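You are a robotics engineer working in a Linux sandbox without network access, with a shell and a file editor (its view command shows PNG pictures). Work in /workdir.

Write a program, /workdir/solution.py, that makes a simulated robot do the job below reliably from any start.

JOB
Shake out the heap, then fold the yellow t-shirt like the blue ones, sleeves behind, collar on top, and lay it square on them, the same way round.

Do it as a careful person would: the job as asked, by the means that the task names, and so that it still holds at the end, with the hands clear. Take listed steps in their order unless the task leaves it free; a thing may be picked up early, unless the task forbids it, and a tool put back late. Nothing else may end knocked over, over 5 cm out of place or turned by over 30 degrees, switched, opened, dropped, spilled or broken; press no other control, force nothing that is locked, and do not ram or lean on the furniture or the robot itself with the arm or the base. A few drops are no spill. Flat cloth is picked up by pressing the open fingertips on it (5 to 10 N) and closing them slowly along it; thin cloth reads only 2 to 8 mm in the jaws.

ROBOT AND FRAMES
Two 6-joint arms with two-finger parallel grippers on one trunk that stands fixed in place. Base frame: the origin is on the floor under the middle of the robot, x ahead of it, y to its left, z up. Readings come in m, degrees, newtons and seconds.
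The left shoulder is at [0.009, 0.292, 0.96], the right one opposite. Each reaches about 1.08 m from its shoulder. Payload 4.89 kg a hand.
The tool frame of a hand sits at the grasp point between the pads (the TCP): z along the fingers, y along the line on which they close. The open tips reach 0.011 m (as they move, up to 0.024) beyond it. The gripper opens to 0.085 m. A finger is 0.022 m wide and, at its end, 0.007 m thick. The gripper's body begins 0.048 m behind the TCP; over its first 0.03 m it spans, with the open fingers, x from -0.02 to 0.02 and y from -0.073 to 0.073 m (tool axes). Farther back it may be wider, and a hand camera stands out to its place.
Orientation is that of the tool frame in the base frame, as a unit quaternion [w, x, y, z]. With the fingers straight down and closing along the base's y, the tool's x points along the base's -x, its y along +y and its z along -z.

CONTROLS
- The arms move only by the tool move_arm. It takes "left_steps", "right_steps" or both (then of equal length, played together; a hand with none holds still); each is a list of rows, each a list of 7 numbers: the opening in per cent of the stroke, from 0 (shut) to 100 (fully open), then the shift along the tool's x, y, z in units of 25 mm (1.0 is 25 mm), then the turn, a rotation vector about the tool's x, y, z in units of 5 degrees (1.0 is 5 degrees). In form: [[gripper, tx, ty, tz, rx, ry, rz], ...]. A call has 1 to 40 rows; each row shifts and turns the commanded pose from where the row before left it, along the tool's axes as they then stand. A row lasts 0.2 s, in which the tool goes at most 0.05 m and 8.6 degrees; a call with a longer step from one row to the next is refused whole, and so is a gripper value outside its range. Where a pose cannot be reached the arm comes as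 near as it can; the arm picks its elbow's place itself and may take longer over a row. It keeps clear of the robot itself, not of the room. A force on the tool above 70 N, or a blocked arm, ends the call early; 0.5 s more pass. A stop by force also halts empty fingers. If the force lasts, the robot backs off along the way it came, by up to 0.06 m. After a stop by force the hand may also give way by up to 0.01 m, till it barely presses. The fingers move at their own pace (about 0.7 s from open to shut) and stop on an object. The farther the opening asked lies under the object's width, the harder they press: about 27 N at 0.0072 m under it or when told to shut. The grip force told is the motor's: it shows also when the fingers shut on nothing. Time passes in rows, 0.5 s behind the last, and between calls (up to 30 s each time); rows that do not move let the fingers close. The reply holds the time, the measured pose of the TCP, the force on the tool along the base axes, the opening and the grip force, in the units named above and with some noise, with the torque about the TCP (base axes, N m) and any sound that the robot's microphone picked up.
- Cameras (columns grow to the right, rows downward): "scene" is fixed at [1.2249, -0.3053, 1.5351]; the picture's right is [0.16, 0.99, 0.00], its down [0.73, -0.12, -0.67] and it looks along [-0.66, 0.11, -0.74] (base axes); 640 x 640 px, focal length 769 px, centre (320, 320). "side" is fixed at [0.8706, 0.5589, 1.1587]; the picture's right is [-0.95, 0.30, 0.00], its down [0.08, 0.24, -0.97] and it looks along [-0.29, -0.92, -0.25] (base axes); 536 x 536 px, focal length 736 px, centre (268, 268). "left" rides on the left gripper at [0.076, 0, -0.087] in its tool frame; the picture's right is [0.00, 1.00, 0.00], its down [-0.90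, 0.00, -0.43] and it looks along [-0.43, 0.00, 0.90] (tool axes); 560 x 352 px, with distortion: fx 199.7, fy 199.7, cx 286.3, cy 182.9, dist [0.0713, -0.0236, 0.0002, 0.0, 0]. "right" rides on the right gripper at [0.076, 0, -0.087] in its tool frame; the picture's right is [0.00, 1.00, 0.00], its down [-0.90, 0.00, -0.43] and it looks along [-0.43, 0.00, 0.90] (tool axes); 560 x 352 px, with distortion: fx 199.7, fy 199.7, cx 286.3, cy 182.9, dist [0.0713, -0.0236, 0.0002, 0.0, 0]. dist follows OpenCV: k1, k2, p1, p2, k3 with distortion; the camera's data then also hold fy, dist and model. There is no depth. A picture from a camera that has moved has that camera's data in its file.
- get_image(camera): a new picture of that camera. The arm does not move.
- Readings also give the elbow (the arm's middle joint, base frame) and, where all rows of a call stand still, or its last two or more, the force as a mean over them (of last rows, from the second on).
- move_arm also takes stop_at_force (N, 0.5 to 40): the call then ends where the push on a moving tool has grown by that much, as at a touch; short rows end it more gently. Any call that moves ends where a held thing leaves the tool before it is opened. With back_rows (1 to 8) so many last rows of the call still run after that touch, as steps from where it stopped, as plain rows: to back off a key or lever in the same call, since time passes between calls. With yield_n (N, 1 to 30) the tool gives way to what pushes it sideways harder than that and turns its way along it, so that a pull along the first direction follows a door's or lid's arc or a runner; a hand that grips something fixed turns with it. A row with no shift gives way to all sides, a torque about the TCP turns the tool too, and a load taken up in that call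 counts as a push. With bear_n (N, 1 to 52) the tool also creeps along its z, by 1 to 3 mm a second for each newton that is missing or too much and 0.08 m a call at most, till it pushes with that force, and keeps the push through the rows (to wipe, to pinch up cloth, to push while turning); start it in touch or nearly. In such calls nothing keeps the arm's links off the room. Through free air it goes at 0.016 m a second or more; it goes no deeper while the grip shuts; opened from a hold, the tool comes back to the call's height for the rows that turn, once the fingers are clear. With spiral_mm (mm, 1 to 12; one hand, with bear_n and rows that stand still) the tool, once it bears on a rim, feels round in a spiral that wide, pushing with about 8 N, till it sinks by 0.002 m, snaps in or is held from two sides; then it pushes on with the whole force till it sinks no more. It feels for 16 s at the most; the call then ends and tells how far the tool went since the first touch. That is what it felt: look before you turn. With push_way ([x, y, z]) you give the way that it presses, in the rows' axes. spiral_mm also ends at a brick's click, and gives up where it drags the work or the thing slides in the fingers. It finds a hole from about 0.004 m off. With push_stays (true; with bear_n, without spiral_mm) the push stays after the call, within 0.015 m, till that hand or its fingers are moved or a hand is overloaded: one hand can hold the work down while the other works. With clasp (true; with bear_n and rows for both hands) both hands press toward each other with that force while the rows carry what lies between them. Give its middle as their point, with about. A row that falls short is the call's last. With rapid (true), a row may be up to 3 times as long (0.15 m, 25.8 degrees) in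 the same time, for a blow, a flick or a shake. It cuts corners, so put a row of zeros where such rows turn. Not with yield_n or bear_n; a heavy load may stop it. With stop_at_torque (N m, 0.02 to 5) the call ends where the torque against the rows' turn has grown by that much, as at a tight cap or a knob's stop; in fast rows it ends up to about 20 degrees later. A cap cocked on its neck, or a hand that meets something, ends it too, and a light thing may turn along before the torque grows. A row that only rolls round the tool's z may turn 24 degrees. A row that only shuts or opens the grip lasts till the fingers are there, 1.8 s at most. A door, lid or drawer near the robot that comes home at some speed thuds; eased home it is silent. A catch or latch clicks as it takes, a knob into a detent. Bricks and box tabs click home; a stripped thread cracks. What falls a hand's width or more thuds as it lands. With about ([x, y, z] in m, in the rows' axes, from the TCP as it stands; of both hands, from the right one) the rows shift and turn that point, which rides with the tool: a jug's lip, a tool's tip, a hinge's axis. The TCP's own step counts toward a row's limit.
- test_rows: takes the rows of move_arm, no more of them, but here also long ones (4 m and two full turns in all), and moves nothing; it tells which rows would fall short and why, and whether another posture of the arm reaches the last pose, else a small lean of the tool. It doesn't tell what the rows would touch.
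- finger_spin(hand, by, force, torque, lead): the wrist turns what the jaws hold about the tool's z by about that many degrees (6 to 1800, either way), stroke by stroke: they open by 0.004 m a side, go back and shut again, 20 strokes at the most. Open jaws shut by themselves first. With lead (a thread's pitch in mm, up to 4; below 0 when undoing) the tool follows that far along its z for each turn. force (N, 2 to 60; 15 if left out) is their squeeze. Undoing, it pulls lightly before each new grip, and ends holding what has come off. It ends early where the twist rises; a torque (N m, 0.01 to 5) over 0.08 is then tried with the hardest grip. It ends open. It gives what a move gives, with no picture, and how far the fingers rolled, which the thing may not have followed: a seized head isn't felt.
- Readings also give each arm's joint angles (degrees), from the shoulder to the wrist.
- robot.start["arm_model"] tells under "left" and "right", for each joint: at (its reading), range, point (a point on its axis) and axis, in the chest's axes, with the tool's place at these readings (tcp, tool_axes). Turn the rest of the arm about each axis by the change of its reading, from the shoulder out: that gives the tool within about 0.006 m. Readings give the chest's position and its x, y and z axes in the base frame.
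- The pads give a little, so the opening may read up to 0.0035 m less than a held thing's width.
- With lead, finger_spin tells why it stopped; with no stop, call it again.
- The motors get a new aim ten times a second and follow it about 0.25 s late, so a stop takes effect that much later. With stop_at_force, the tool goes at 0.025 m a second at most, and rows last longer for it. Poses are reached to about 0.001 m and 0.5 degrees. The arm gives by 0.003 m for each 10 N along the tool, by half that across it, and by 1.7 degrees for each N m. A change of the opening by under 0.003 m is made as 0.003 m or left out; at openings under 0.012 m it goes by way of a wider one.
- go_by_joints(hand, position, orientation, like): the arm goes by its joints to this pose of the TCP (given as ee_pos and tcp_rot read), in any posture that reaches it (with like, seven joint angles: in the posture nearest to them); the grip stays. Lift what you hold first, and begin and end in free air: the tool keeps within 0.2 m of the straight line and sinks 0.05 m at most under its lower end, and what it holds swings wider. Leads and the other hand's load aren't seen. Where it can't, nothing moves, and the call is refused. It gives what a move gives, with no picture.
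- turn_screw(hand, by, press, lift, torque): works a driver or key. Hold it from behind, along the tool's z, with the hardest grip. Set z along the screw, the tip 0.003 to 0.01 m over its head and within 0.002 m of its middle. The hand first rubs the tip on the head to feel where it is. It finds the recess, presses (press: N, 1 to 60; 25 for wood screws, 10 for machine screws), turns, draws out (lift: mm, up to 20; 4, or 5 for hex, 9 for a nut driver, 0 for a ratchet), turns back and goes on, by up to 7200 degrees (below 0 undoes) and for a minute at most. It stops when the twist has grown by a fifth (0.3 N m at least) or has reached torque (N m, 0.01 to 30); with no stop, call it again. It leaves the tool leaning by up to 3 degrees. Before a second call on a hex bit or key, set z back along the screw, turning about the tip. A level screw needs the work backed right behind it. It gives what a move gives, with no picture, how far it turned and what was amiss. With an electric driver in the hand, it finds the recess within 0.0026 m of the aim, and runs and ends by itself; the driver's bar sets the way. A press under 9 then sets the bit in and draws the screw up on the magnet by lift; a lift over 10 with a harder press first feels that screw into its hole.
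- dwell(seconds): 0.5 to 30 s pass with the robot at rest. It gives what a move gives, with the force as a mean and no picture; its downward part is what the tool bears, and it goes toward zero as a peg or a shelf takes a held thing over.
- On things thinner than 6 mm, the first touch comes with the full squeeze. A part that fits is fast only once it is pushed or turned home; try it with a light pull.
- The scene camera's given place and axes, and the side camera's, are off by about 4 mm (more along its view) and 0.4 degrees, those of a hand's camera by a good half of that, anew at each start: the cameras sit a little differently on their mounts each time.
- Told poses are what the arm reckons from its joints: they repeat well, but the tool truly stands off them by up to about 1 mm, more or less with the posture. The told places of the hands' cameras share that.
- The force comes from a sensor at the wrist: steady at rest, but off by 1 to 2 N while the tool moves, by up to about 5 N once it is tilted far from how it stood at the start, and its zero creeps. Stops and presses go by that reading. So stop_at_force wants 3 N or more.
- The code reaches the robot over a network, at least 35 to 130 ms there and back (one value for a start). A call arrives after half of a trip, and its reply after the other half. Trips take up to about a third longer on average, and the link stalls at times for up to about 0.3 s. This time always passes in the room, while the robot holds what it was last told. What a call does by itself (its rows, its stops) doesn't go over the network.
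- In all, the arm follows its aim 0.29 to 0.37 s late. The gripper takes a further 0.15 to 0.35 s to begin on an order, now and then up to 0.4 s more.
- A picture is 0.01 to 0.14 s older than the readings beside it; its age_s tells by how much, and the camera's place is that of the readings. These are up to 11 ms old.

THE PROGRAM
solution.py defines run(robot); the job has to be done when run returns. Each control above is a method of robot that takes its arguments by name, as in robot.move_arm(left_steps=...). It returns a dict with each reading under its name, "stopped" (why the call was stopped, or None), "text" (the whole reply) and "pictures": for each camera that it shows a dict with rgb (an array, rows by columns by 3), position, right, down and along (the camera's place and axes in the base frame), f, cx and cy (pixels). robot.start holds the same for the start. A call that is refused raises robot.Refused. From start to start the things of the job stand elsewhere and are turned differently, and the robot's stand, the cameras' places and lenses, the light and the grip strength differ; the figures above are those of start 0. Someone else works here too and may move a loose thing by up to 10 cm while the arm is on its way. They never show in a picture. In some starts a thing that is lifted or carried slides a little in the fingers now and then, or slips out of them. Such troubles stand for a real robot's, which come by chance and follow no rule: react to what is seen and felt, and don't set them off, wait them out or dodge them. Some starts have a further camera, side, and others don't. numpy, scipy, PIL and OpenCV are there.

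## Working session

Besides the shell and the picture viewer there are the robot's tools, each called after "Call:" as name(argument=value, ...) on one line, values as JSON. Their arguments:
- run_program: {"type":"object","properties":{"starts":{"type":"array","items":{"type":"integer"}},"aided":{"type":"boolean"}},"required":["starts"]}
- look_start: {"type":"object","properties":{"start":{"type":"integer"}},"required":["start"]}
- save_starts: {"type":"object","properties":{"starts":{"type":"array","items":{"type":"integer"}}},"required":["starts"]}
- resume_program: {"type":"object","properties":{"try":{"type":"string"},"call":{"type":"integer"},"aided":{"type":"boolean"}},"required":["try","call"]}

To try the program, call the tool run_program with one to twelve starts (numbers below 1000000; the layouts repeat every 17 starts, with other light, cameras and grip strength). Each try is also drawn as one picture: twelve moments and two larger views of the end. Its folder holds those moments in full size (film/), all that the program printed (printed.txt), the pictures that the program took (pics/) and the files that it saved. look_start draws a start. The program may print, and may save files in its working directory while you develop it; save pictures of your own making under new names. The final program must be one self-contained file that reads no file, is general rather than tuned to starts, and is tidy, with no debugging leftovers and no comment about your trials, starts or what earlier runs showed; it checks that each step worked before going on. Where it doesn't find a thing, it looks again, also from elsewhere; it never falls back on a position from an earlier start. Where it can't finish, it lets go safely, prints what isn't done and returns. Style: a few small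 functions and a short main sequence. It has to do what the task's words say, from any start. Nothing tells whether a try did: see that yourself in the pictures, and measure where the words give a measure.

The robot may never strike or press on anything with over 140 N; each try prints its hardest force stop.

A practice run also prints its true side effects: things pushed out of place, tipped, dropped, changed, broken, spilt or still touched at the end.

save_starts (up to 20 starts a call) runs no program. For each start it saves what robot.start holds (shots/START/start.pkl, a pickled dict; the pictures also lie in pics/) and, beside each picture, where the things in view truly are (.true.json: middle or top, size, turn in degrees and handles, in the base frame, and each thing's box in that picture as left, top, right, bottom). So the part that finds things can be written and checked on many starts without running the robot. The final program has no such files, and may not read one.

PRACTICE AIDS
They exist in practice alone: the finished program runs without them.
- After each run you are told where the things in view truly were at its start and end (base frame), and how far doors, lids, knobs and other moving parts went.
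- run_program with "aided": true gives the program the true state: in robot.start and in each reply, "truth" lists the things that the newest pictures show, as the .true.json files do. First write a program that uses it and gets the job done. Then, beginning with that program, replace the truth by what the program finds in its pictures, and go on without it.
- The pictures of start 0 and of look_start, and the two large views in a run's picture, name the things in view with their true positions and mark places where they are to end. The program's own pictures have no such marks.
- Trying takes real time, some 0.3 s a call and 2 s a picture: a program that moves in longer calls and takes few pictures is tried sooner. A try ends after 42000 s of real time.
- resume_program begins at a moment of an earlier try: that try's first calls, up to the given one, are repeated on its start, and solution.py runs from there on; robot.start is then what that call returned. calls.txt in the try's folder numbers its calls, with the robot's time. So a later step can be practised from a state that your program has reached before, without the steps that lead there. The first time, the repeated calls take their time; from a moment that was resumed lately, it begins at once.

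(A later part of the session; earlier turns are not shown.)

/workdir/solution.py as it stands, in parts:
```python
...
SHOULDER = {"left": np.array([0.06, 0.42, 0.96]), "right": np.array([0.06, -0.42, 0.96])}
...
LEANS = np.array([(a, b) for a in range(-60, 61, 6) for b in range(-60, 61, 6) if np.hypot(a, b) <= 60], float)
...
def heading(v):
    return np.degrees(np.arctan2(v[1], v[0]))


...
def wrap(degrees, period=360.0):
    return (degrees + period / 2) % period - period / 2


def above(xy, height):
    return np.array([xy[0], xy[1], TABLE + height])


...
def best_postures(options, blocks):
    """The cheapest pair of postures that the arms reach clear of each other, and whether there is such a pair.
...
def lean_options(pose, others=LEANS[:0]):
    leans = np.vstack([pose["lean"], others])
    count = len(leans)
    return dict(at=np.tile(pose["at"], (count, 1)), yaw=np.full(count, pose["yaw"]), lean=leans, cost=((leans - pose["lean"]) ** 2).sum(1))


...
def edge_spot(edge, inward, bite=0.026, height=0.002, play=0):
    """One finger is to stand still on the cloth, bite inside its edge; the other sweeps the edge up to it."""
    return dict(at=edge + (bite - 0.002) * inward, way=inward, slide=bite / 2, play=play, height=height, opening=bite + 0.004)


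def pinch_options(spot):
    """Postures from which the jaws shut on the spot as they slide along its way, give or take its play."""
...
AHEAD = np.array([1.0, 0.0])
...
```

View /tmp/a.png

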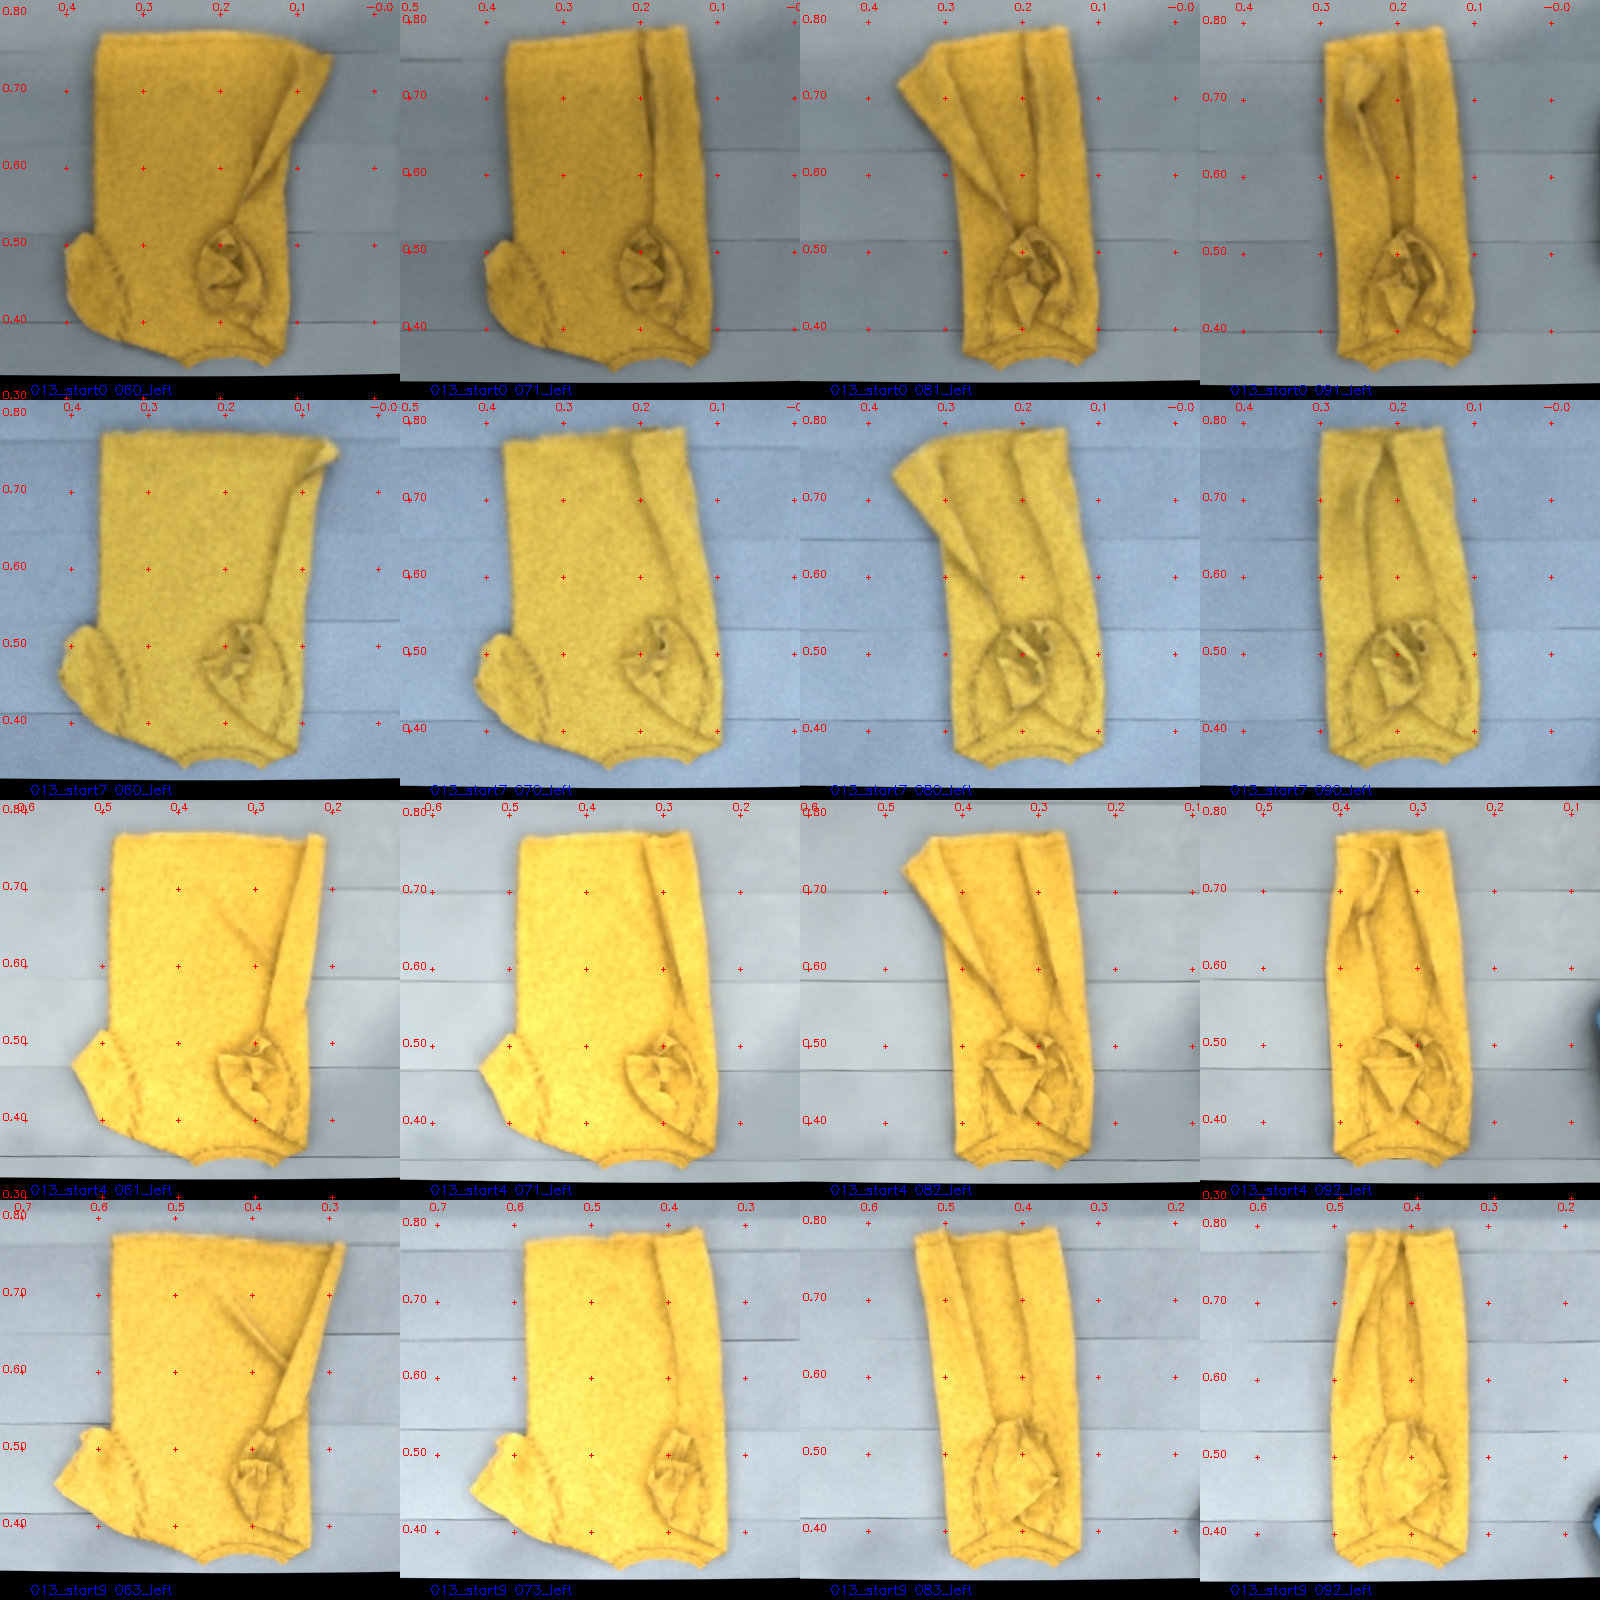

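View /tmp/b.png

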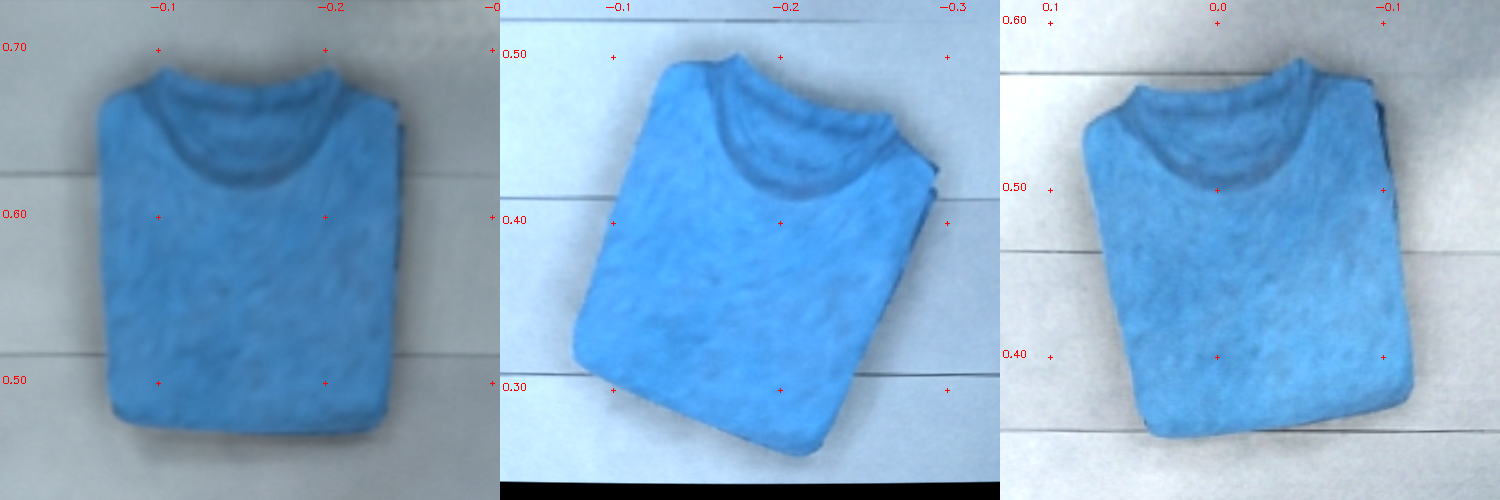

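```bash
cd /workdir; for r in 007 008 009 010 011; do echo $r $(ls runs/${r}_start4/pics/*.png | xargs -n1 basename | sed 's/.png//' | tr '\n' ' '); head -1 runs/${r}_start4/log.txt; done; grep -h " w[0-9]\.[0-9] .* w[0-9]\.[0-9] " runs/013_start{0,7,4,10}/log.txt | grep " 6r" | cut -c1-200
```

```text
007 077_left 079_left 089_left 097_scene 099_scene 102_right 105_left 106_scene
layout 12 {'stage': 3, 'lane': 0.33, 'pile': ({'middle': array([ 0.464, -0.022]), 'along': array([0.985, 0.171]), 'length': 0.214, 'width': 0.18}, None)}
008 078_left 087_scene 089_scene 091_scene 094_right 097_left 098_scene
layout 12 {'stage': 3, 'lane': 0.33, 'pile': ({'middle': array([ 0.464, -0.022]), 'along': array([0.985, 0.171]), 'length': 0.214, 'width': 0.18}, None), 'way': 'Z'}
009 078_left 080_left 090_left 098_scene 100_scene 103_right 106_left 107_scene
layout 12 {'stage': 3, 'lane': 0.33, 'pile': ({'middle': array([ 0.464, -0.022]), 'along': array([0.985, 0.171]), 'length': 0.214, 'width': 0.18}, None)}
010 078_left 080_left 090_left 098_scene 101_scene 104_right 107_left 108_scene
layout 12 {'stage': 3, 'lane': 0.33, 'pile': ({'middle': array([ 0.464, -0.022]), 'along': array([0.985, 0.171]), 'length': 0.214, 'width': 0.18}, None)}
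011 079_left 090_left 097_scene 100_scene 103_right 106_left 107_scene
layout 12 {'stage': 3, 'lane': 0.33, 'pile': ({'middle': array([ 0.464, -0.022]), 'along': array([0.985, 0.171]), 'length': 0.214, 'width': 0.18}, None), 'way': 'H'}
[  211s   27.0]  6r l:[0.807, -0.191, 0.745] y-51 l[6, -8] w6.7 F[-1.0, -0.4, 6.9] r:[0.928, -0.329, 0.743] y-54 l[0, 0] w6.1 F[0.2, -0.3, 7.4] 
[  633s   37.4]  6r l:[0.599, 0.395, 1.178] y-90 l[0, 0] w6.4 F[-0.5, -1.3, -0.4] r:[0.6, 0.005, 1.177] y-60 l[0, 0] w4.9 F[-0.1, 0.8, -0.5] 
[ 1142s   58.6]  6r l:[0.577, 0.356, 0.742] y-92 l[0, 0] w3.2 F[1.7, -0.8, 6.9] r:[0.57, 0.091, 0.743] y-92 l[0, 0] w2.3 F[1.9, -0.3, 5.5] 
[ 1263s   62.8]  6r l:[0.314, 0.332, 1.208] y-90 l[-6, 0] w2.9 F[-0.2, 0.2, -0.7] r:[0.316, 0.067, 1.208] y-90 l[0, 0] w2.3 F[0.1, -0.2, -0.2] 
[ 2651s  143.7]  6r l:[0.385, 0.255, 0.744] y-85 l[0, 0] w2.0 F[-2.2, -0.4, 7.1] r:[0.397, 0.118, 0.744] y95 l[0, 0] w4.1 F[-1.5, 1.7, 8.3] 
[ 3157s  169.8]  6r l:[0.602, 0.262, 0.748] y-79 l[6, 1] w7.5 F[-2.5, -0.8, 8.1] r:[0.627, 0.137, 0.747] y101 l[6, 1] w7.5 F[-2.3, 0.5, 6.0] 
[  217s   24.8]  6r l:[0.644, -0.196, 0.745] y-62 l[0, 0] w6.0 F[0.1, -0.5, 7.1] r:[0.737, -0.359, 0.743] y85 l[0, 0] w4.5 F[1.2, -0.8, 6.0] 
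[  564s   33.7]  6r l:[0.6, 0.395, 1.178] y-90 l[0, 0] w4.5 F[0.5, -0.9, -0.2] r:[0.6, 0.005, 1.178] y90 l[0, 0] w4.5 F[-0.5, 0.1, -0.2] 
[ 1086s   55.2]  6r l:[0.581, 0.362, 0.742] y-90 l[0, 0] w3.9 F[0.7, 0.7, 7.5] r:[0.584, 0.082, 0.742] y-90 l[0, 0] w2.4 F[0.3, 0.5, 5.4] 
[ 1216s   59.3]  6r l:[0.315, 0.34, 1.209] y-90 l[-6, 0] w3.6 F[0.1, -0.1, -0.6] r:[0.316, 0.059, 1.208] y-90 l[0, 0] w2.4 F[-0.2, -0.4, -0.9] 
[ 2589s  137.9]  6r l:[0.384, 0.257, 0.743] y-85 l[0, 0] w2.1 F[0.6, -0.5, 5.4] r:[0.396, 0.118, 0.744] y95 l[0, 0] w1.5 F[-2.0, -0.7, 6.5] 
[ 3047s  165.3]  6r l:[0.601, 0.269, 0.749] y-85 l[6, 1] w8.4 F[-2.0, -0.2, 7.0] r:[0.613, 0.144, 0.747] y95 l[6, 1] w8.7 F[-1.6, -0.4, 6.2] 
[  201s   24.9]  6r l:[0.722, 0.075, 0.745] y-68 l[0, 0] w5.9 F[-0.8, -0.9, 6.2] r:[0.795, -0.098, 0.742] y78 l[0, 0] w5.2 F[0.4, 0.8, 6.5] 
[  513s   33.2]  6r l:[0.6, 0.527, 1.178] y-90 l[0, 0] w5.6 F[-0.1, -1.2, -0.7] r:[0.599, 0.138, 1.178] y90 l[0, 12] w5.2 F[-0.7, 0.9, 1.4] 
[ 1029s   57.2]  6r l:[0.592, 0.49, 0.742] y-91 l[0, 0] w4.1 F[1.4, -0.2, 5.1] r:[0.587, 0.21, 0.742] y-91 l[0, 0] w2.2 F[1.7, 0.4, 6.5] 
[ 1158s   61.6]  6r l:[0.313, 0.471, 1.208] y-90 l[-6, 0] w2.2 F[0.3, 0.0, 0.0] r:[0.314, 0.192, 1.209] y-90 l[0, 0] w2.2 F[0.7, 0.4, -0.2] 
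[ 2577s  145.1]  6r l:[0.377, 0.388, 0.744] y-87 l[0, 0] w4.4 F[-0.9, 0.4, 8.2] r:[0.385, 0.249, 0.744] y93 l[0, 0] w3.7 F[0.1, 2.5, 6.9] 
[ 3049s  173.0]  6r l:[0.595, 0.387, 0.747] y-86 l[6, 0] w8.1 F[-1.3, -0.9, 6.5] r:[0.603, 0.259, 0.748] y94 l[6, 0] w8.9 F[0.0, 1.3, 5.3] 
[  215s   25.4]  6r l:[0.775, -0.177, 0.745] y-66 l[2, -5] w5.3 F[-1.2, 0.9, 7.2] r:[0.852, -0.337, 0.742] y77 l[0, 0] w4.3 F[-0.8, -0.3, 7.0] 
[  637s   35.4]  6r l:[0.599, 0.395, 1.177] y-90 l[0, 0] w4.8 F[0.3, -1.4, -0.5] r:[0.598, 0.005, 1.178] y90 l[0, 0] w4.3 F[-0.2, 1.7, -0.5] 
[ 1176s   56.4]  6r l:[0.567, 0.351, 0.742] y-88 l[0, 0] w3.2 F[-1.4, 0.4, 7.3] r:[0.577, 0.086, 0.742] y-88 l[0, 0] w2.4 F[0.7, 0.1, 5.1] 
[ 1293s   60.4]  6r l:[0.314, 0.333, 1.208] y-90 l[-6, 0] w3.2 F[0.4, 0.6, -1.2] r:[0.314, 0.067, 1.207] y-90 l[0, 0] w2.4 F[-0.3, 0.6, -0.5] 
[ 1592s   80.4]  6r l:[0.76, 0.337, 0.742] y-91 l[0, 0] w3.2 F[1.7, 0.2, 5.9] r:[0.754, 0.068, 0.742] y-91 l[0, 0] w2.4 F[1.6, -0.3, 5.5] 
[ 2059s  107.5]  6r l:[0.759, 0.344, 0.743] y-91 l[0, 0] w4.0 F[1.6, 0.8, 4.8] r:[0.755, 0.065, 0.742] y-91 l[0, 0] w2.4 F[1.6, 0.2, 6.2] 
[ 3451s  190.5]  6r l:[0.39, 0.256, 0.744] y-88 l[0, 0] w2.9 F[-1.9, 0.3, 6.2] r:[0.396, 0.116, 0.744] y92 l[0, 0] w4.0 F[-2.7, 0.0, 8.5] 
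[ 3782s  219.4]  6r l:[0.597, 0.257, 0.751] y-88 l[6, 0] w7.6 F[-3.0, 0.0, 8.5] r:[0.598, 0.131, 0.748] y92 l[6, 0] w6.7 F[-2.8, 0.6, 7.0] 
```

```bash
cd /workdir/dev; python sheet.py /tmp/a.png 5 360 008_start4:78@0.745@0.26,87,89,91,97@0.797 010_start4:90@0.755,98,101,107@0.797,108 007_start4:89@0.755,97,99,105@0.797,106
```

```text
(no output)
```

View /tmp/a.png

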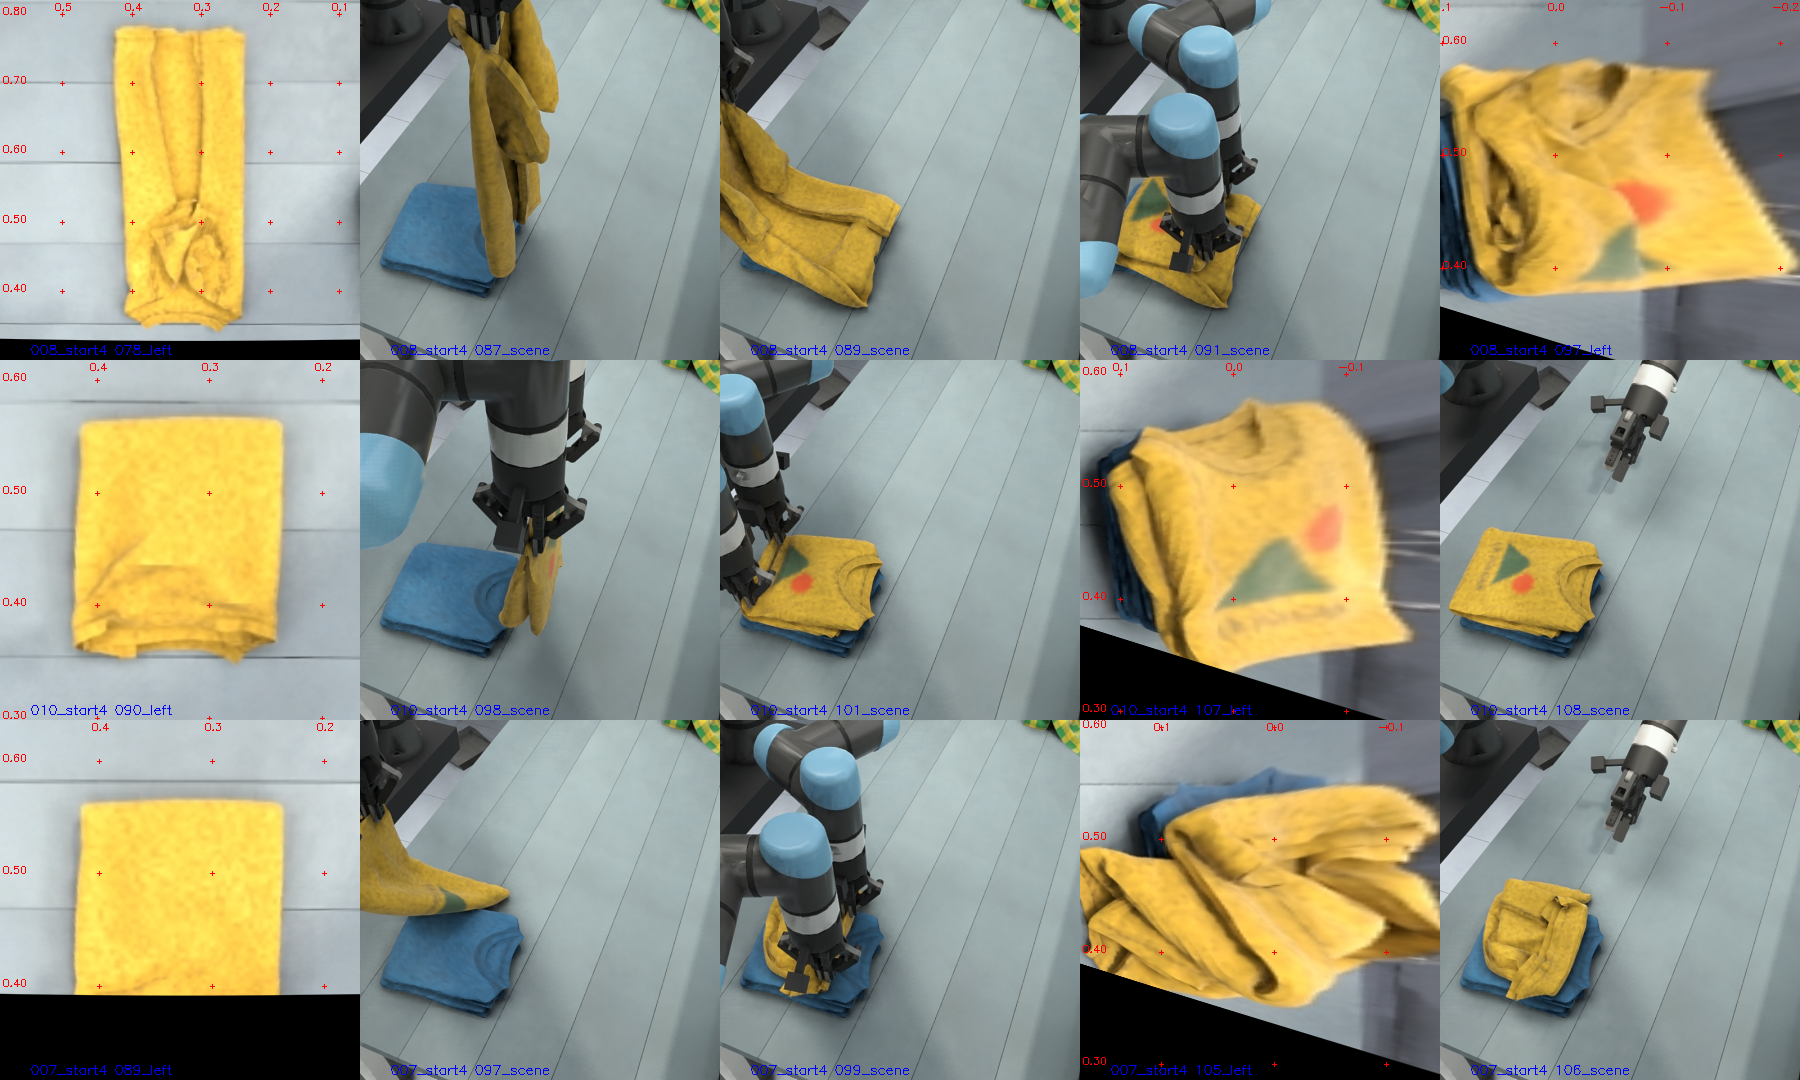

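```bash
cd /workdir/dev; cat util.py; python sheet.py /tmp/a.png 4 400 013_start12:48,50,50@0.742@0.28,31@0.742@0.28 013_start16:48,50@0.742@0.28,92@0.745@0.28,31@0.742@0.28 013_start5:48@0.742@0.28,90@0.745@0.28,103,31@0.742@0.28 013_start10:31@0.742@0.28,48@0.742@0.28,65@0.742@0.28,82@0.742@0.28
```

```text
import numpy as np, cv2, json, pickle
from PIL import Image
def project(pic, P):
    P=np.asarray(P,float); d=P-np.asarray(pic['position'])
    x=d@np.asarray(pic['right']); y=d@np.asarray(pic['down']); z=d@np.asarray(pic['along'])
    zz=np.maximum(z,1e-3); a=x/zz; b=y/zz
    ok=z>0.02
    if 'dist' in pic:
        k1,k2,p1,p2,k3=pic['dist']; r2=a*a+b*b
        ok&=r2<3.0
        g=1+k1*r2+k2*r2**2+k3*r2**3
        a,b=a*g+2*p1*a*b+p2*(r2+2*a*a), b*g+p1*(r2+2*b*b)+2*p2*a*b
    u=pic['f']*a+pic['cx']; v=pic.get('fy',pic['f'])*b+pic['cy']
    return np.where(ok,u,-1e4),np.where(ok,v,-1e4)
def top(pic,z=0.74,x0=0.1,x1=1.15,y0=-0.6,y1=1.2,res=0.002):
    # image: up = +x, left = +y
    xs=np.arange(x1,x0,-res); ys=np.arange(y1,y0,-res)
    X,Y=np.meshgrid(xs,ys,indexing='ij')
    u,v=project(pic,np.stack([X,Y,np.full_like(X,z)],-1))
    return cv2.remap(pic['rgb'],u.astype(np.float32),v.astype(np.float32),cv2.INTER_LINEAR)
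def grid(im,x0=0.1,x1=1.15,y0=-0.6,y1=1.2,res=0.002,step=0.1):
    im=im.copy()
    for x in np.arange(np.ceil(x0/step)*step,x1,step):
        r=int(round((x1-x)/res)); 
        cv2.putText(im,f'{x:.2f}',(2,r),0,0.35,(255,0,0),1)
        for y in np.arange(np.ceil(y0/step)*step,y1,step):
            c=int(round((y1-y)/res)); cv2.drawMarker(im,(c,r),(255,0,0),cv2.MARKER_CROSS,5,1)
    for y in np.arange(np.ceil(y0/step)*step,y1,step):
        c=int(round((y1-y)/res)); cv2.putText(im,f'{y:.1f}',(c-8,10),0,0.35,(255,0,0),1)
    return im
def load(path):
    p=json.load(open(path.replace('.png','.json')))
    p={k:(np.array(v) if isinstance(v,list) else v) for k,v in p.items()}
    p['rgb']=np.array(Image.open(path).convert('RGB')); return p
def montage(ims,cols,path,scale=1):
    h=max(i.shape[0] for i in ims); w=max(i.shape[1] for i in ims)
    rows=(len(ims)+cols-1)//cols
    M=np.zeros((rows*h,cols*w,3),np.uint8)
    for k,i in enumerate(ims):
        if i.ndim==2: i=np.dstack([i]*3)
        M[k//cols*h:k//cols*h+i.shape[0],k%cols*w:k%cols*w+i.shape[1]]=i
    if scale!=1: M=cv2.resize(M,None,fx=scale,fy=scale,interpolation=cv2.INTER_AREA if scale<1 else cv2.INTER_CUBIC)
    Image.fromarray(M).save(path)
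```

View /tmp/a.png

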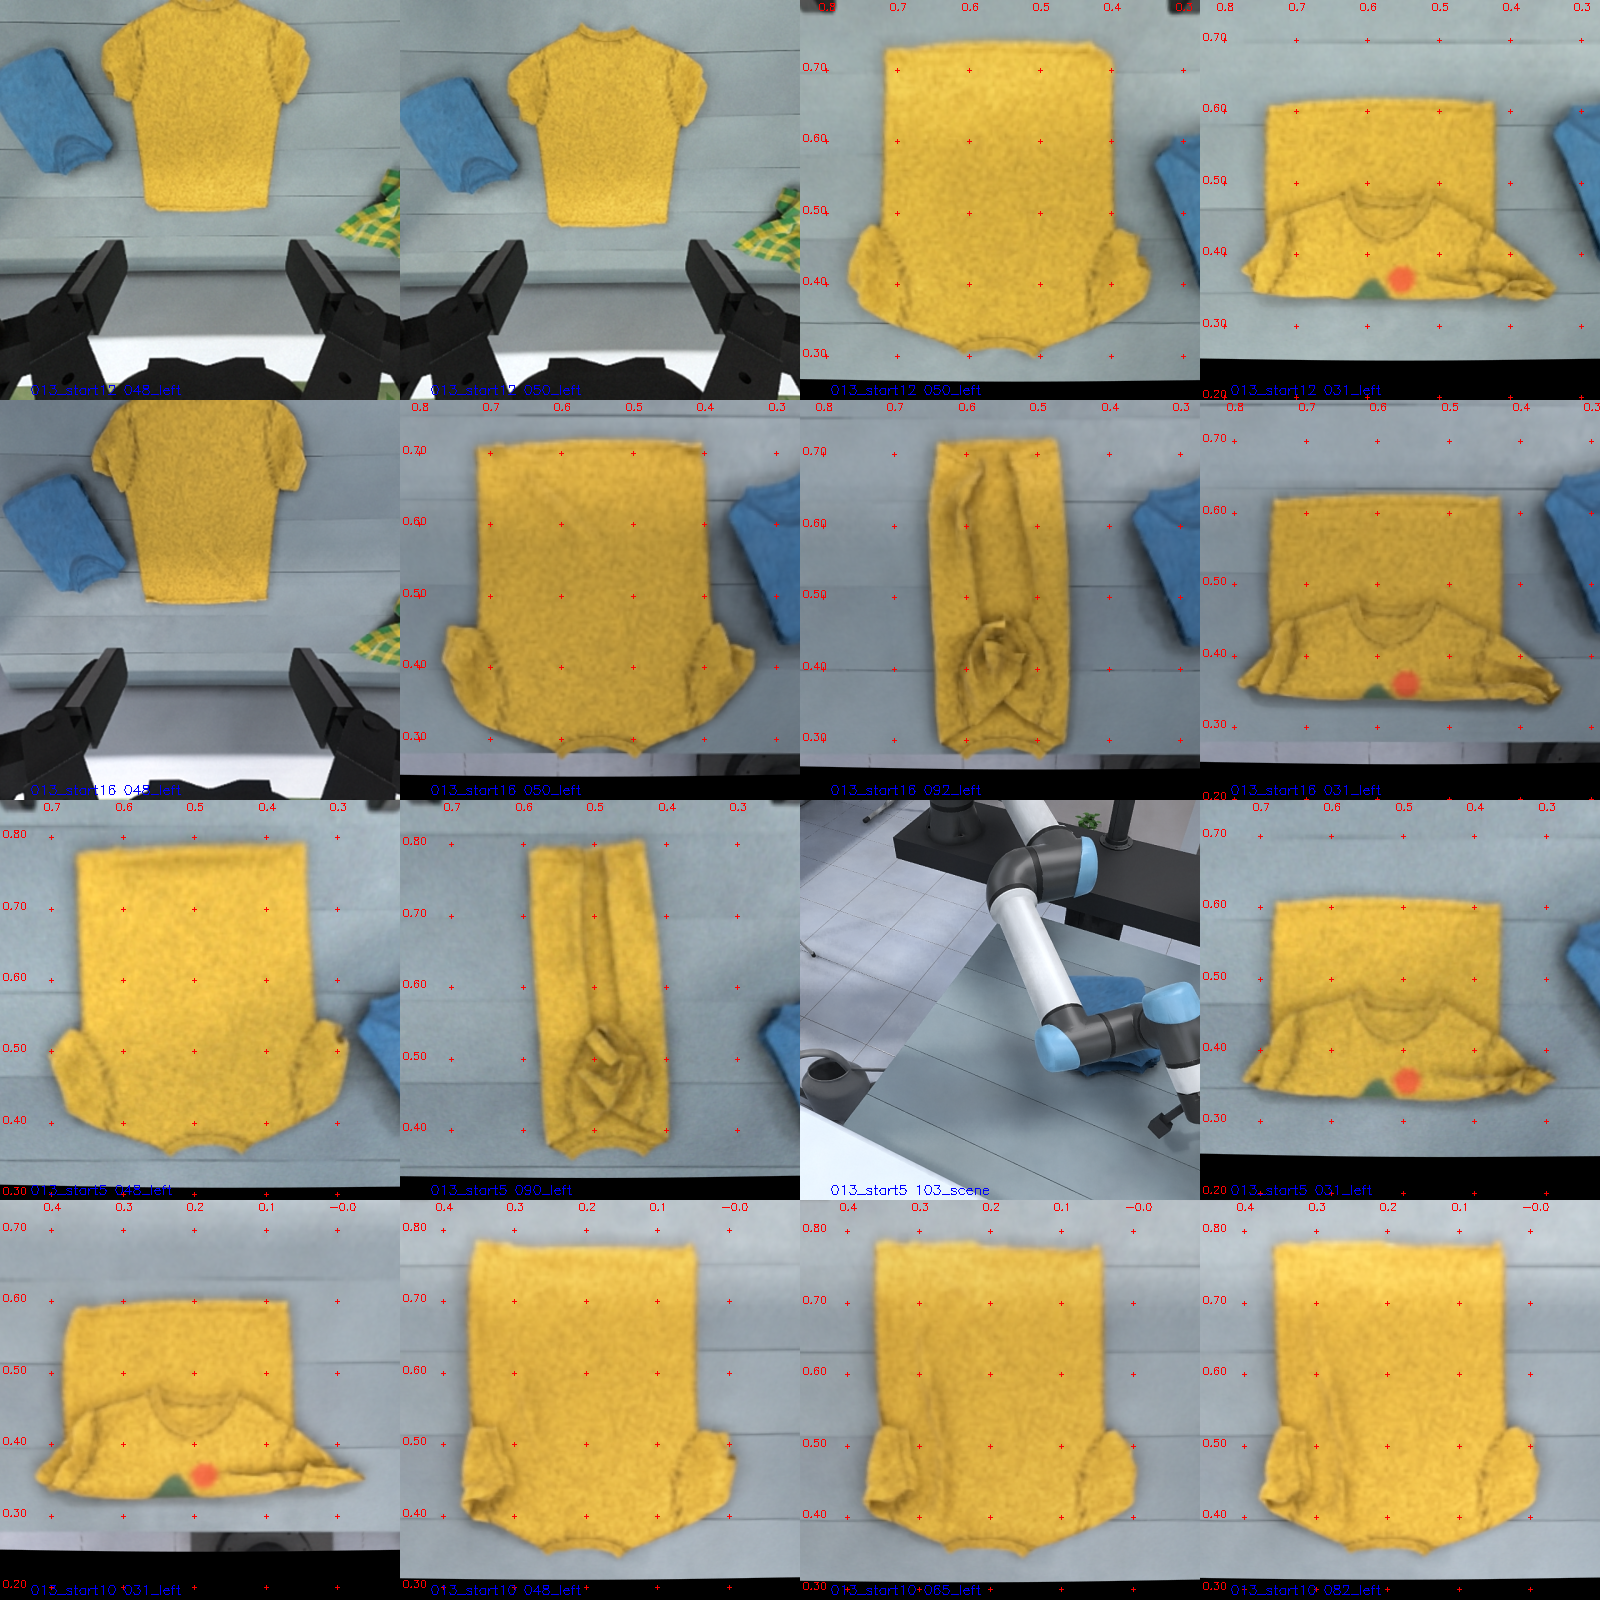

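```bash
cd /workdir; for s in 0 7 4 10; do grep "truth" runs/013_start$s/log.txt | tail -1 | cut -c1-250; done; python - <<'E'
import json,glob
for s in (0,7,4,10):
    fs=sorted(glob.glob(f'runs/013_start{s}/pics/*true*'))
    print(fs[-2:])
E
ls runs/013_start0; cat dev/mock2.py; cat dev/mockall.py
```

```text
   truth scene {'centre': [0.564, -0.156, 0.794], 'top_z': 0.816, 'own_corners': [[0.682, -0.15, 0.797], [0.686, -0.209, 0.796], [0.543, -0.165, 0.786], [0.563, -0.079, 0.792]], 'lies_open': 0.29, 'neck': [0.652, -0.156, 0.799]}
   truth scene {'centre': [0.366, -0.18, 0.793], 'top_z': 0.821, 'own_corners': [[0.494, -0.221, 0.796], [0.465, -0.261, 0.794], [0.361, -0.174, 0.787], [0.339, -0.112, 0.791]], 'lies_open': 0.32, 'neck': [0.445, -0.211, 0.796]}
   truth scene {'centre': [0.45, -0.02, 0.794], 'top_z': 0.818, 'own_corners': [[0.568, 0.034, 0.796], [0.558, -0.001, 0.798], [0.429, -0.027, 0.8], [0.424, 0.008, 0.794]], 'lies_open': 0.28, 'neck': [0.538, -0.002, 0.798]}
   truth scene {'centre': [0.455, -0.233, 0.794], 'top_z': 0.834, 'own_corners': [[0.595, -0.235, 0.797], [0.571, -0.287, 0.792], [0.466, -0.26, 0.786], [0.454, -0.176, 0.794]], 'lies_open': 0.29, 'neck': [0.547, -0.228, 0.8]}
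[]
[]
[]
[]
calls.txt
film
film.png
log.txt
pics
printed.txt
solution.py
"""offline dry run with flat decals for the cloth"""
import pickle, json, sys, time, numpy as np, cv2
from scipy.spatial.transform import Rotation as Rot
class Refused(Exception): pass
HALF=np.array([(0,.16),(.25,.16),(.25,.2),(.32,.205),(.38,.15),(.43,.06),(.415,0)])
FLAT=np.vstack([HALF,HALF[-2::-1]*[1,-1]])
FLOP=np.array([(0,.16),(.22,.16),(.24,.22),(.29,.22),(.29,-.22),(.24,-.22),(.22,-.16),(0,-.16)])
class Mock:
    Refused=Refused
    def __init__(s,n,mod):
        s.start=pickle.load(open(f'/workdir/shots/{n}/start.pkl','rb')); s.mod=mod
        seen={}
        for c in ['scene','left','right','side']:
            for th in json.load(open(f'/workdir/shots/{n}/pics/000_{c}.true.json'))['things']: seen[(th['name'],tuple(th['centre']))]=th
        s.th=list(seen.values()); s.r=dict(s.start); s.r['pictures']={}
        y=s.th[0]; c=np.array(y['centre'][:2]); oc=np.array(y['own_corners'])[:,:2]
        d=(oc[2]-oc[3])/np.linalg.norm(oc[2]-oc[3]); n_=np.array([-d[1],d[0]]); A=oc[2]+.025*d; B=oc[3]-.025*d
        s.poly=np.array([A,A-.06*d+.06*n_,A-.1*d+.09*n_,B+.1*d+.09*n_,B+.06*d+.06*n_,B,B+.06*d-.06*n_,B+.1*d-.09*n_,A-.1*d-.09*n_,A-.06*d-.06*n_]); s.releases=0
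        s.pile=[t for t in s.th if 'blue' in t['name']][0]; s.collar=None
    def move_arm(s,left_steps=None,right_steps=None,rapid=False,**kw):
        r=dict(s.r); r['stopped']=None; rel=False
        for h,rows in (('left',left_steps),('right',right_steps)):
            if not rows: continue
            assert len(rows)<=40
            p=np.array(r[h+'_ee_pos']); R=Rot.from_quat(np.roll(r[h+'_tcp_rot'],-1)).as_matrix()
            taut='stop_at_force' in kw and np.linalg.norm(np.array(s.r['left_ee_pos'])-s.r['right_ee_pos'])>0.36
            if taut: rows=rows[:1]; r['stopped']='force'
            r[h+'_ft_force']=[0,(-3 if h=='left' else 3)*int(taut),0]
            for i,row in enumerate(rows):
                k=3 if rapid else 1
                assert np.linalg.norm(row[1:4])<=2*k and np.linalg.norm(row[4:])*5<=8.6*k and 0<=row[0]<=100,row
                p=p+R@np.array(row[1:4])*0.025; R=R@Rot.from_rotvec(np.array(row[4:])*5,degrees=True).as_matrix()
            if r[h+'_width']<0.005 and rows[-1][0]>10: rel=True
            r[h+'_width']=max(0.004,rows[-1][0]*0.00085)
            r[h+'_ee_pos']=p.tolist(); r[h+'_tcp_rot']=np.roll(Rot.from_matrix(R).as_quat(),1).tolist(); n=len(rows)
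        if rel: s.released((np.array(s.r['left_ee_pos'])+s.r['right_ee_pos'])[:2]/2)
        if s.releases==6 and r['left_width']<0.005 and r['left_ee_pos'][2]>0.9 and s.mod['V'].get('way')!='A' and not rel: s.poly[:,0]=np.minimum(s.poly[:,0],r['left_ee_pos'][0]+0.21)
        r['clock']+=0.2*n+0.6; s.r=r; return r
    def released(s,m):
        s.releases+=1
        if s.releases==1: s.poly=FLOP*[-1,1]+m+[0.25,0]
        if s.releases==2: s.origin=m+[0.026,0]; s.poly=FLAT*[-1,1]+s.origin
        if s.releases in (4,6):
            k=-1 if s.releases==4 else 1; v=(s.poly[:,1]-s.origin[1])*k; s.poly[:,1]=s.origin[1]+k*np.minimum(v,0.09)
        if s.releases==7:
            x=s.poly[:,0].max() if s.mod['V'].get('way')!='A' else s.poly[:,0].max()-0.21
            s.poly=np.array([(x,.09),(x-.22,.09),(x-.22,-.09),(x,-.09)])+[0,s.origin[1]]; s.z=0.75
        if s.releases==8:
            a=np.radians(s.pile['yaw']+90); M=np.array([[np.cos(a),np.sin(a)],[-np.sin(a),np.cos(a)]])
            s.poly=np.array([(-.03,.09),(.19,.09),(.19,-.09),(-.03,-.09)])@M+m; s.z=0.797
    def get_image(s,camera):
        if camera not in('left','right'): return dict(s.r,pictures={camera:s.start['pictures'][camera]})
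        p=np.array(s.r[camera+'_ee_pos']); R=Rot.from_quat(np.roll(s.r[camera+'_tcp_rot'],-1)).as_matrix()
        pic=dict(s.start['pictures'][camera],position=p+R@[.076,0,-.087],right=R@[0,1,0],down=R@[-.9023,0,-.4311],along=R@[-.4311,0,.9023])
        im=np.full((352,560,3),(130,150,155),np.uint8)
        from util import project
        def draw(poly,z,col):
            pts=np.vstack([np.linspace(a,b,20) for a,b in zip(poly,np.roll(poly,-1,0))])
            u,v=project(pic,np.c_[pts,np.full(len(pts),z)])
            ok=u>-9e3
            if ok.sum()>2: cv2.fillPoly(im,[np.rint(np.c_[u,v][ok]*16).astype(np.int32)],col,cv2.LINE_AA,4)
        a=np.radians(s.pile['yaw']+90); M=np.array([[np.cos(a),np.sin(a)],[-np.sin(a),np.cos(a)]])
        draw(np.array([(-.112,-.088),(.10,-.088),(.10,.088),(-.112,.088)])@M+s.pile['centre'][:2],.782,(60,125,185))
        draw(np.array([(.05,-.04),(.06,-.04),(.06,.04),(.05,.04)])@M+s.pile['centre'][:2],.782,(40,95,150))
        if not (s.releases==7 and s.r['left_width']<0.005): draw(s.poly,getattr(s,'z',.742),(220,170,50))
        pass; pic['rgb']=im
        return dict(s.r,pictures={camera:pic})
if __name__=='__main__':
    for n in sys.argv[1:]:
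        mod={}; exec(open('/workdir/solution.py').read(),mod)
        if 'V' in mod: mod['V']['echo']=True
        t=time.time(); m=Mock(int(n),mod); print('START',n); mod['run'](m); print('END clock',round(m.r['clock']),'cpu',round(time.time()-t,1))
import sys,io,contextlib
from mock2 import *
for n in map(int,sys.argv[1:]):
    mod={}; exec(open('/workdir/solution.py').read(),mod); mod['VARIANTS'].setdefault(n,mod['VARIANTS'].get(16,{}))
    mod['V']['echo']=True; m=Mock(n,mod); b=io.StringIO()
    try:
        with contextlib.redirect_stdout(b): mod['run'](m)
    except Exception:
        import traceback; traceback.print_exc()
    L=b.getvalue().split('\n'); open(f'/tmp/m{n}.txt','w').write(b.getvalue().replace(' F[0, 0, 0]',''))
    inf=[l for l in L if 'infeas' in l]
    print('START',n,round(m.r['clock']),[l[:60] for l in L if any(k in l for k in ('trouble','lane ','hem end','top limit','missed','pile now'))],len(inf),inf[:1],inf[-1:])
```

```bash
cd /workdir; cat > /tmp/reach.py <<'E'
import sys; sys.path.insert(0,'/workdir')
import numpy as np, solution as S
from solution import *
S.log=lambda *a:None
print('collar pinch feasibility by play (cost), rows x, cols lane')
for play in (0,40):
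  print('play',play)
  for x in (0.29,0.31,0.33,0.35,0.37):
    row=[]
    for lane in (0.45,0.5,0.53,0.56,0.58):
        opts={}
        for h,s,yaw in (('left',1,-90),('right',-1,90)):
            sp=dict(edge_spot(np.array([x,lane+s*0.07]),AHEAD,0.036,0.003,play),yaw=yaw,tilt=6*AHEAD)
            o=pinch_options(sp); out=heading((o['at']-SHOULDER[h]).T)+(10 if h=='left' else -10); o['yaw']=out+wrap(o['yaw']-out); opts[h]=o
        p,ok=best_postures(opts,[])
        row.append(f"{'ok' if ok else '--'} L{p['left']['yaw']:.0f}{np.round(p['left']['lean']).astype(int).tolist()} R{p['right']['yaw']:.0f}{np.round(p['right']['lean']).astype(int).tolist()}")
    print(x,' | '.join(row))
print('hold feasibility at height: min x / max x for lane')
for hgt in (0.014,0.15,0.22):
  for lane in (0.4,0.45,0.5,0.53,0.56):
    res=[]
    for lim in (31,44,56):
        xs=[x for x in np.arange(0.26,0.9,0.01) if best_postures({h:lean_options(dict(at=above((x,lane+s*0.07),hgt),yaw=y,lean=np.zeros(2)),LEANS[np.hypot(*LEANS.T)<lim]) for h,s,y in (('left',1,-90),('right',-1,90))},[])[1]]
        res.append((round(float(min(xs)),2),round(float(max(xs)),2)) if xs else None)
    print(hgt,lane,res)
E
python /tmp/reach.py
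```

```text
collar pinch feasibility by play (cost), rows x, cols lane
play 0
0.29 ok L-90[6, -20] R90[6, 35] | ok L-90[6, -15] R90[6, 45] | -- L90[6, -45] R90[6, 45] | -- L90[6, -45] R90[6, 45] | -- L90[6, -45] R90[6, 45]
0.31 ok L-90[6, -15] R90[6, 30] | ok L-90[6, 0] R90[6, 40] | ok L-90[6, -30] R90[6, 45] | -- L90[6, -45] R90[6, 45] | -- L-90[6, 20] R90[6, 45]
0.33 ok L-90[6, -5] R90[6, 20] | ok L-90[6, 0] R90[6, 30] | ok L-90[6, 0] R90[6, 40] | ok L-90[6, 20] R90[6, 40] | ok L-90[6, 15] R90[6, 45]
0.35 ok L-90[6, 0] R90[6, 10] | ok L-90[6, 0] R90[6, 25] | ok L-90[6, 0] R90[6, 30] | ok L-90[6, 0] R90[6, 35] | ok L-90[6, 0] R90[6, 40]
0.37 ok L-90[6, 0] R90[6, 10] | ok L-90[6, 0] R90[6, 15] | ok L-90[6, 0] R90[6, 25] | ok L-90[6, 0] R90[6, 30] | ok L-90[6, 0] R90[6, 30]
play 40
0.29 ok L-100[3, -15] R110[-3, 23] | ok L-90[6, -10] R130[-10, 19] | ok L-90[6, 0] R120[-9, 26] | ok L-90[6, 0] R130[-13, 23] | -- L-80[8, -10] R120[-11, 30]
0.31 ok L-100[4, -10] R120[-1, 13] | ok L-90[6, 0] R110[-3, 23] | ok L-90[6, 0] R120[-6, 22] | ok L-90[6, 0] R120[-9, 26] | ok L-90[6, 0] R130[-13, 23]
0.33 ok L-90[6, -5] R100[3, 15] | ok L-90[6, 0] R110[-1, 19] | ok L-90[6, 0] R110[-3, 23] | ok L-90[6, 0] R120[-6, 22] | ok L-90[6, 0] R130[-10, 19]
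0.35 ok L-90[6, 0] R90[6, 10] | ok L-90[6, 0] R110[1, 14] | ok L-90[6, 0] R110[-1, 19] | ok L-90[6, 0] R120[-4, 17] | ok L-90[6, 0] R130[-7, 15]
0.37 ok L-90[6, 0] R90[6, 10] | ok L-90[6, 0] R90[6, 15] | ok L-90[6, 0] R110[1, 14] | ok L-90[6, 0] R120[-1, 13] | ok L-90[6, 0] R110[-1, 19]
hold feasibility at height: min x / max x for lane
0.014 0.4 [(0.26, 0.78), (0.26, 0.82), (0.26, 0.84)]
0.014 0.45 [(0.26, 0.72), (0.26, 0.77), (0.26, 0.79)]
0.014 0.5 [(0.26, 0.65), (0.26, 0.71), (0.26, 0.73)]
0.014 0.53 [(0.26, 0.61), (0.26, 0.67), (0.26, 0.69)]
0.014 0.56 [(0.27, 0.56), (0.26, 0.62), (0.26, 0.64)]
0.15 0.4 [(0.26, 0.77), (0.26, 0.82), (0.26, 0.86)]
0.15 0.45 [(0.26, 0.71), (0.26, 0.77), (0.26, 0.81)]
0.15 0.5 [(0.26, 0.64), (0.26, 0.71), (0.26, 0.75)]
0.15 0.53 [(0.26, 0.6), (0.26, 0.67), (0.26, 0.71)]
0.15 0.56 [(0.26, 0.54), (0.26, 0.63), (0.26, 0.66)]
0.22 0.4 [(0.26, 0.75), (0.26, 0.81), (0.26, 0.85)]
0.22 0.45 [(0.26, 0.69), (0.26, 0.76), (0.26, 0.8)]
0.22 0.5 [(0.26, 0.62), (0.26, 0.7), (0.26, 0.74)]
0.22 0.53 [(0.26, 0.57), (0.26, 0.66), (0.26, 0.7)]
0.22 0.56 [(0.26, 0.51), (0.26, 0.61), (0.26, 0.66)]
```

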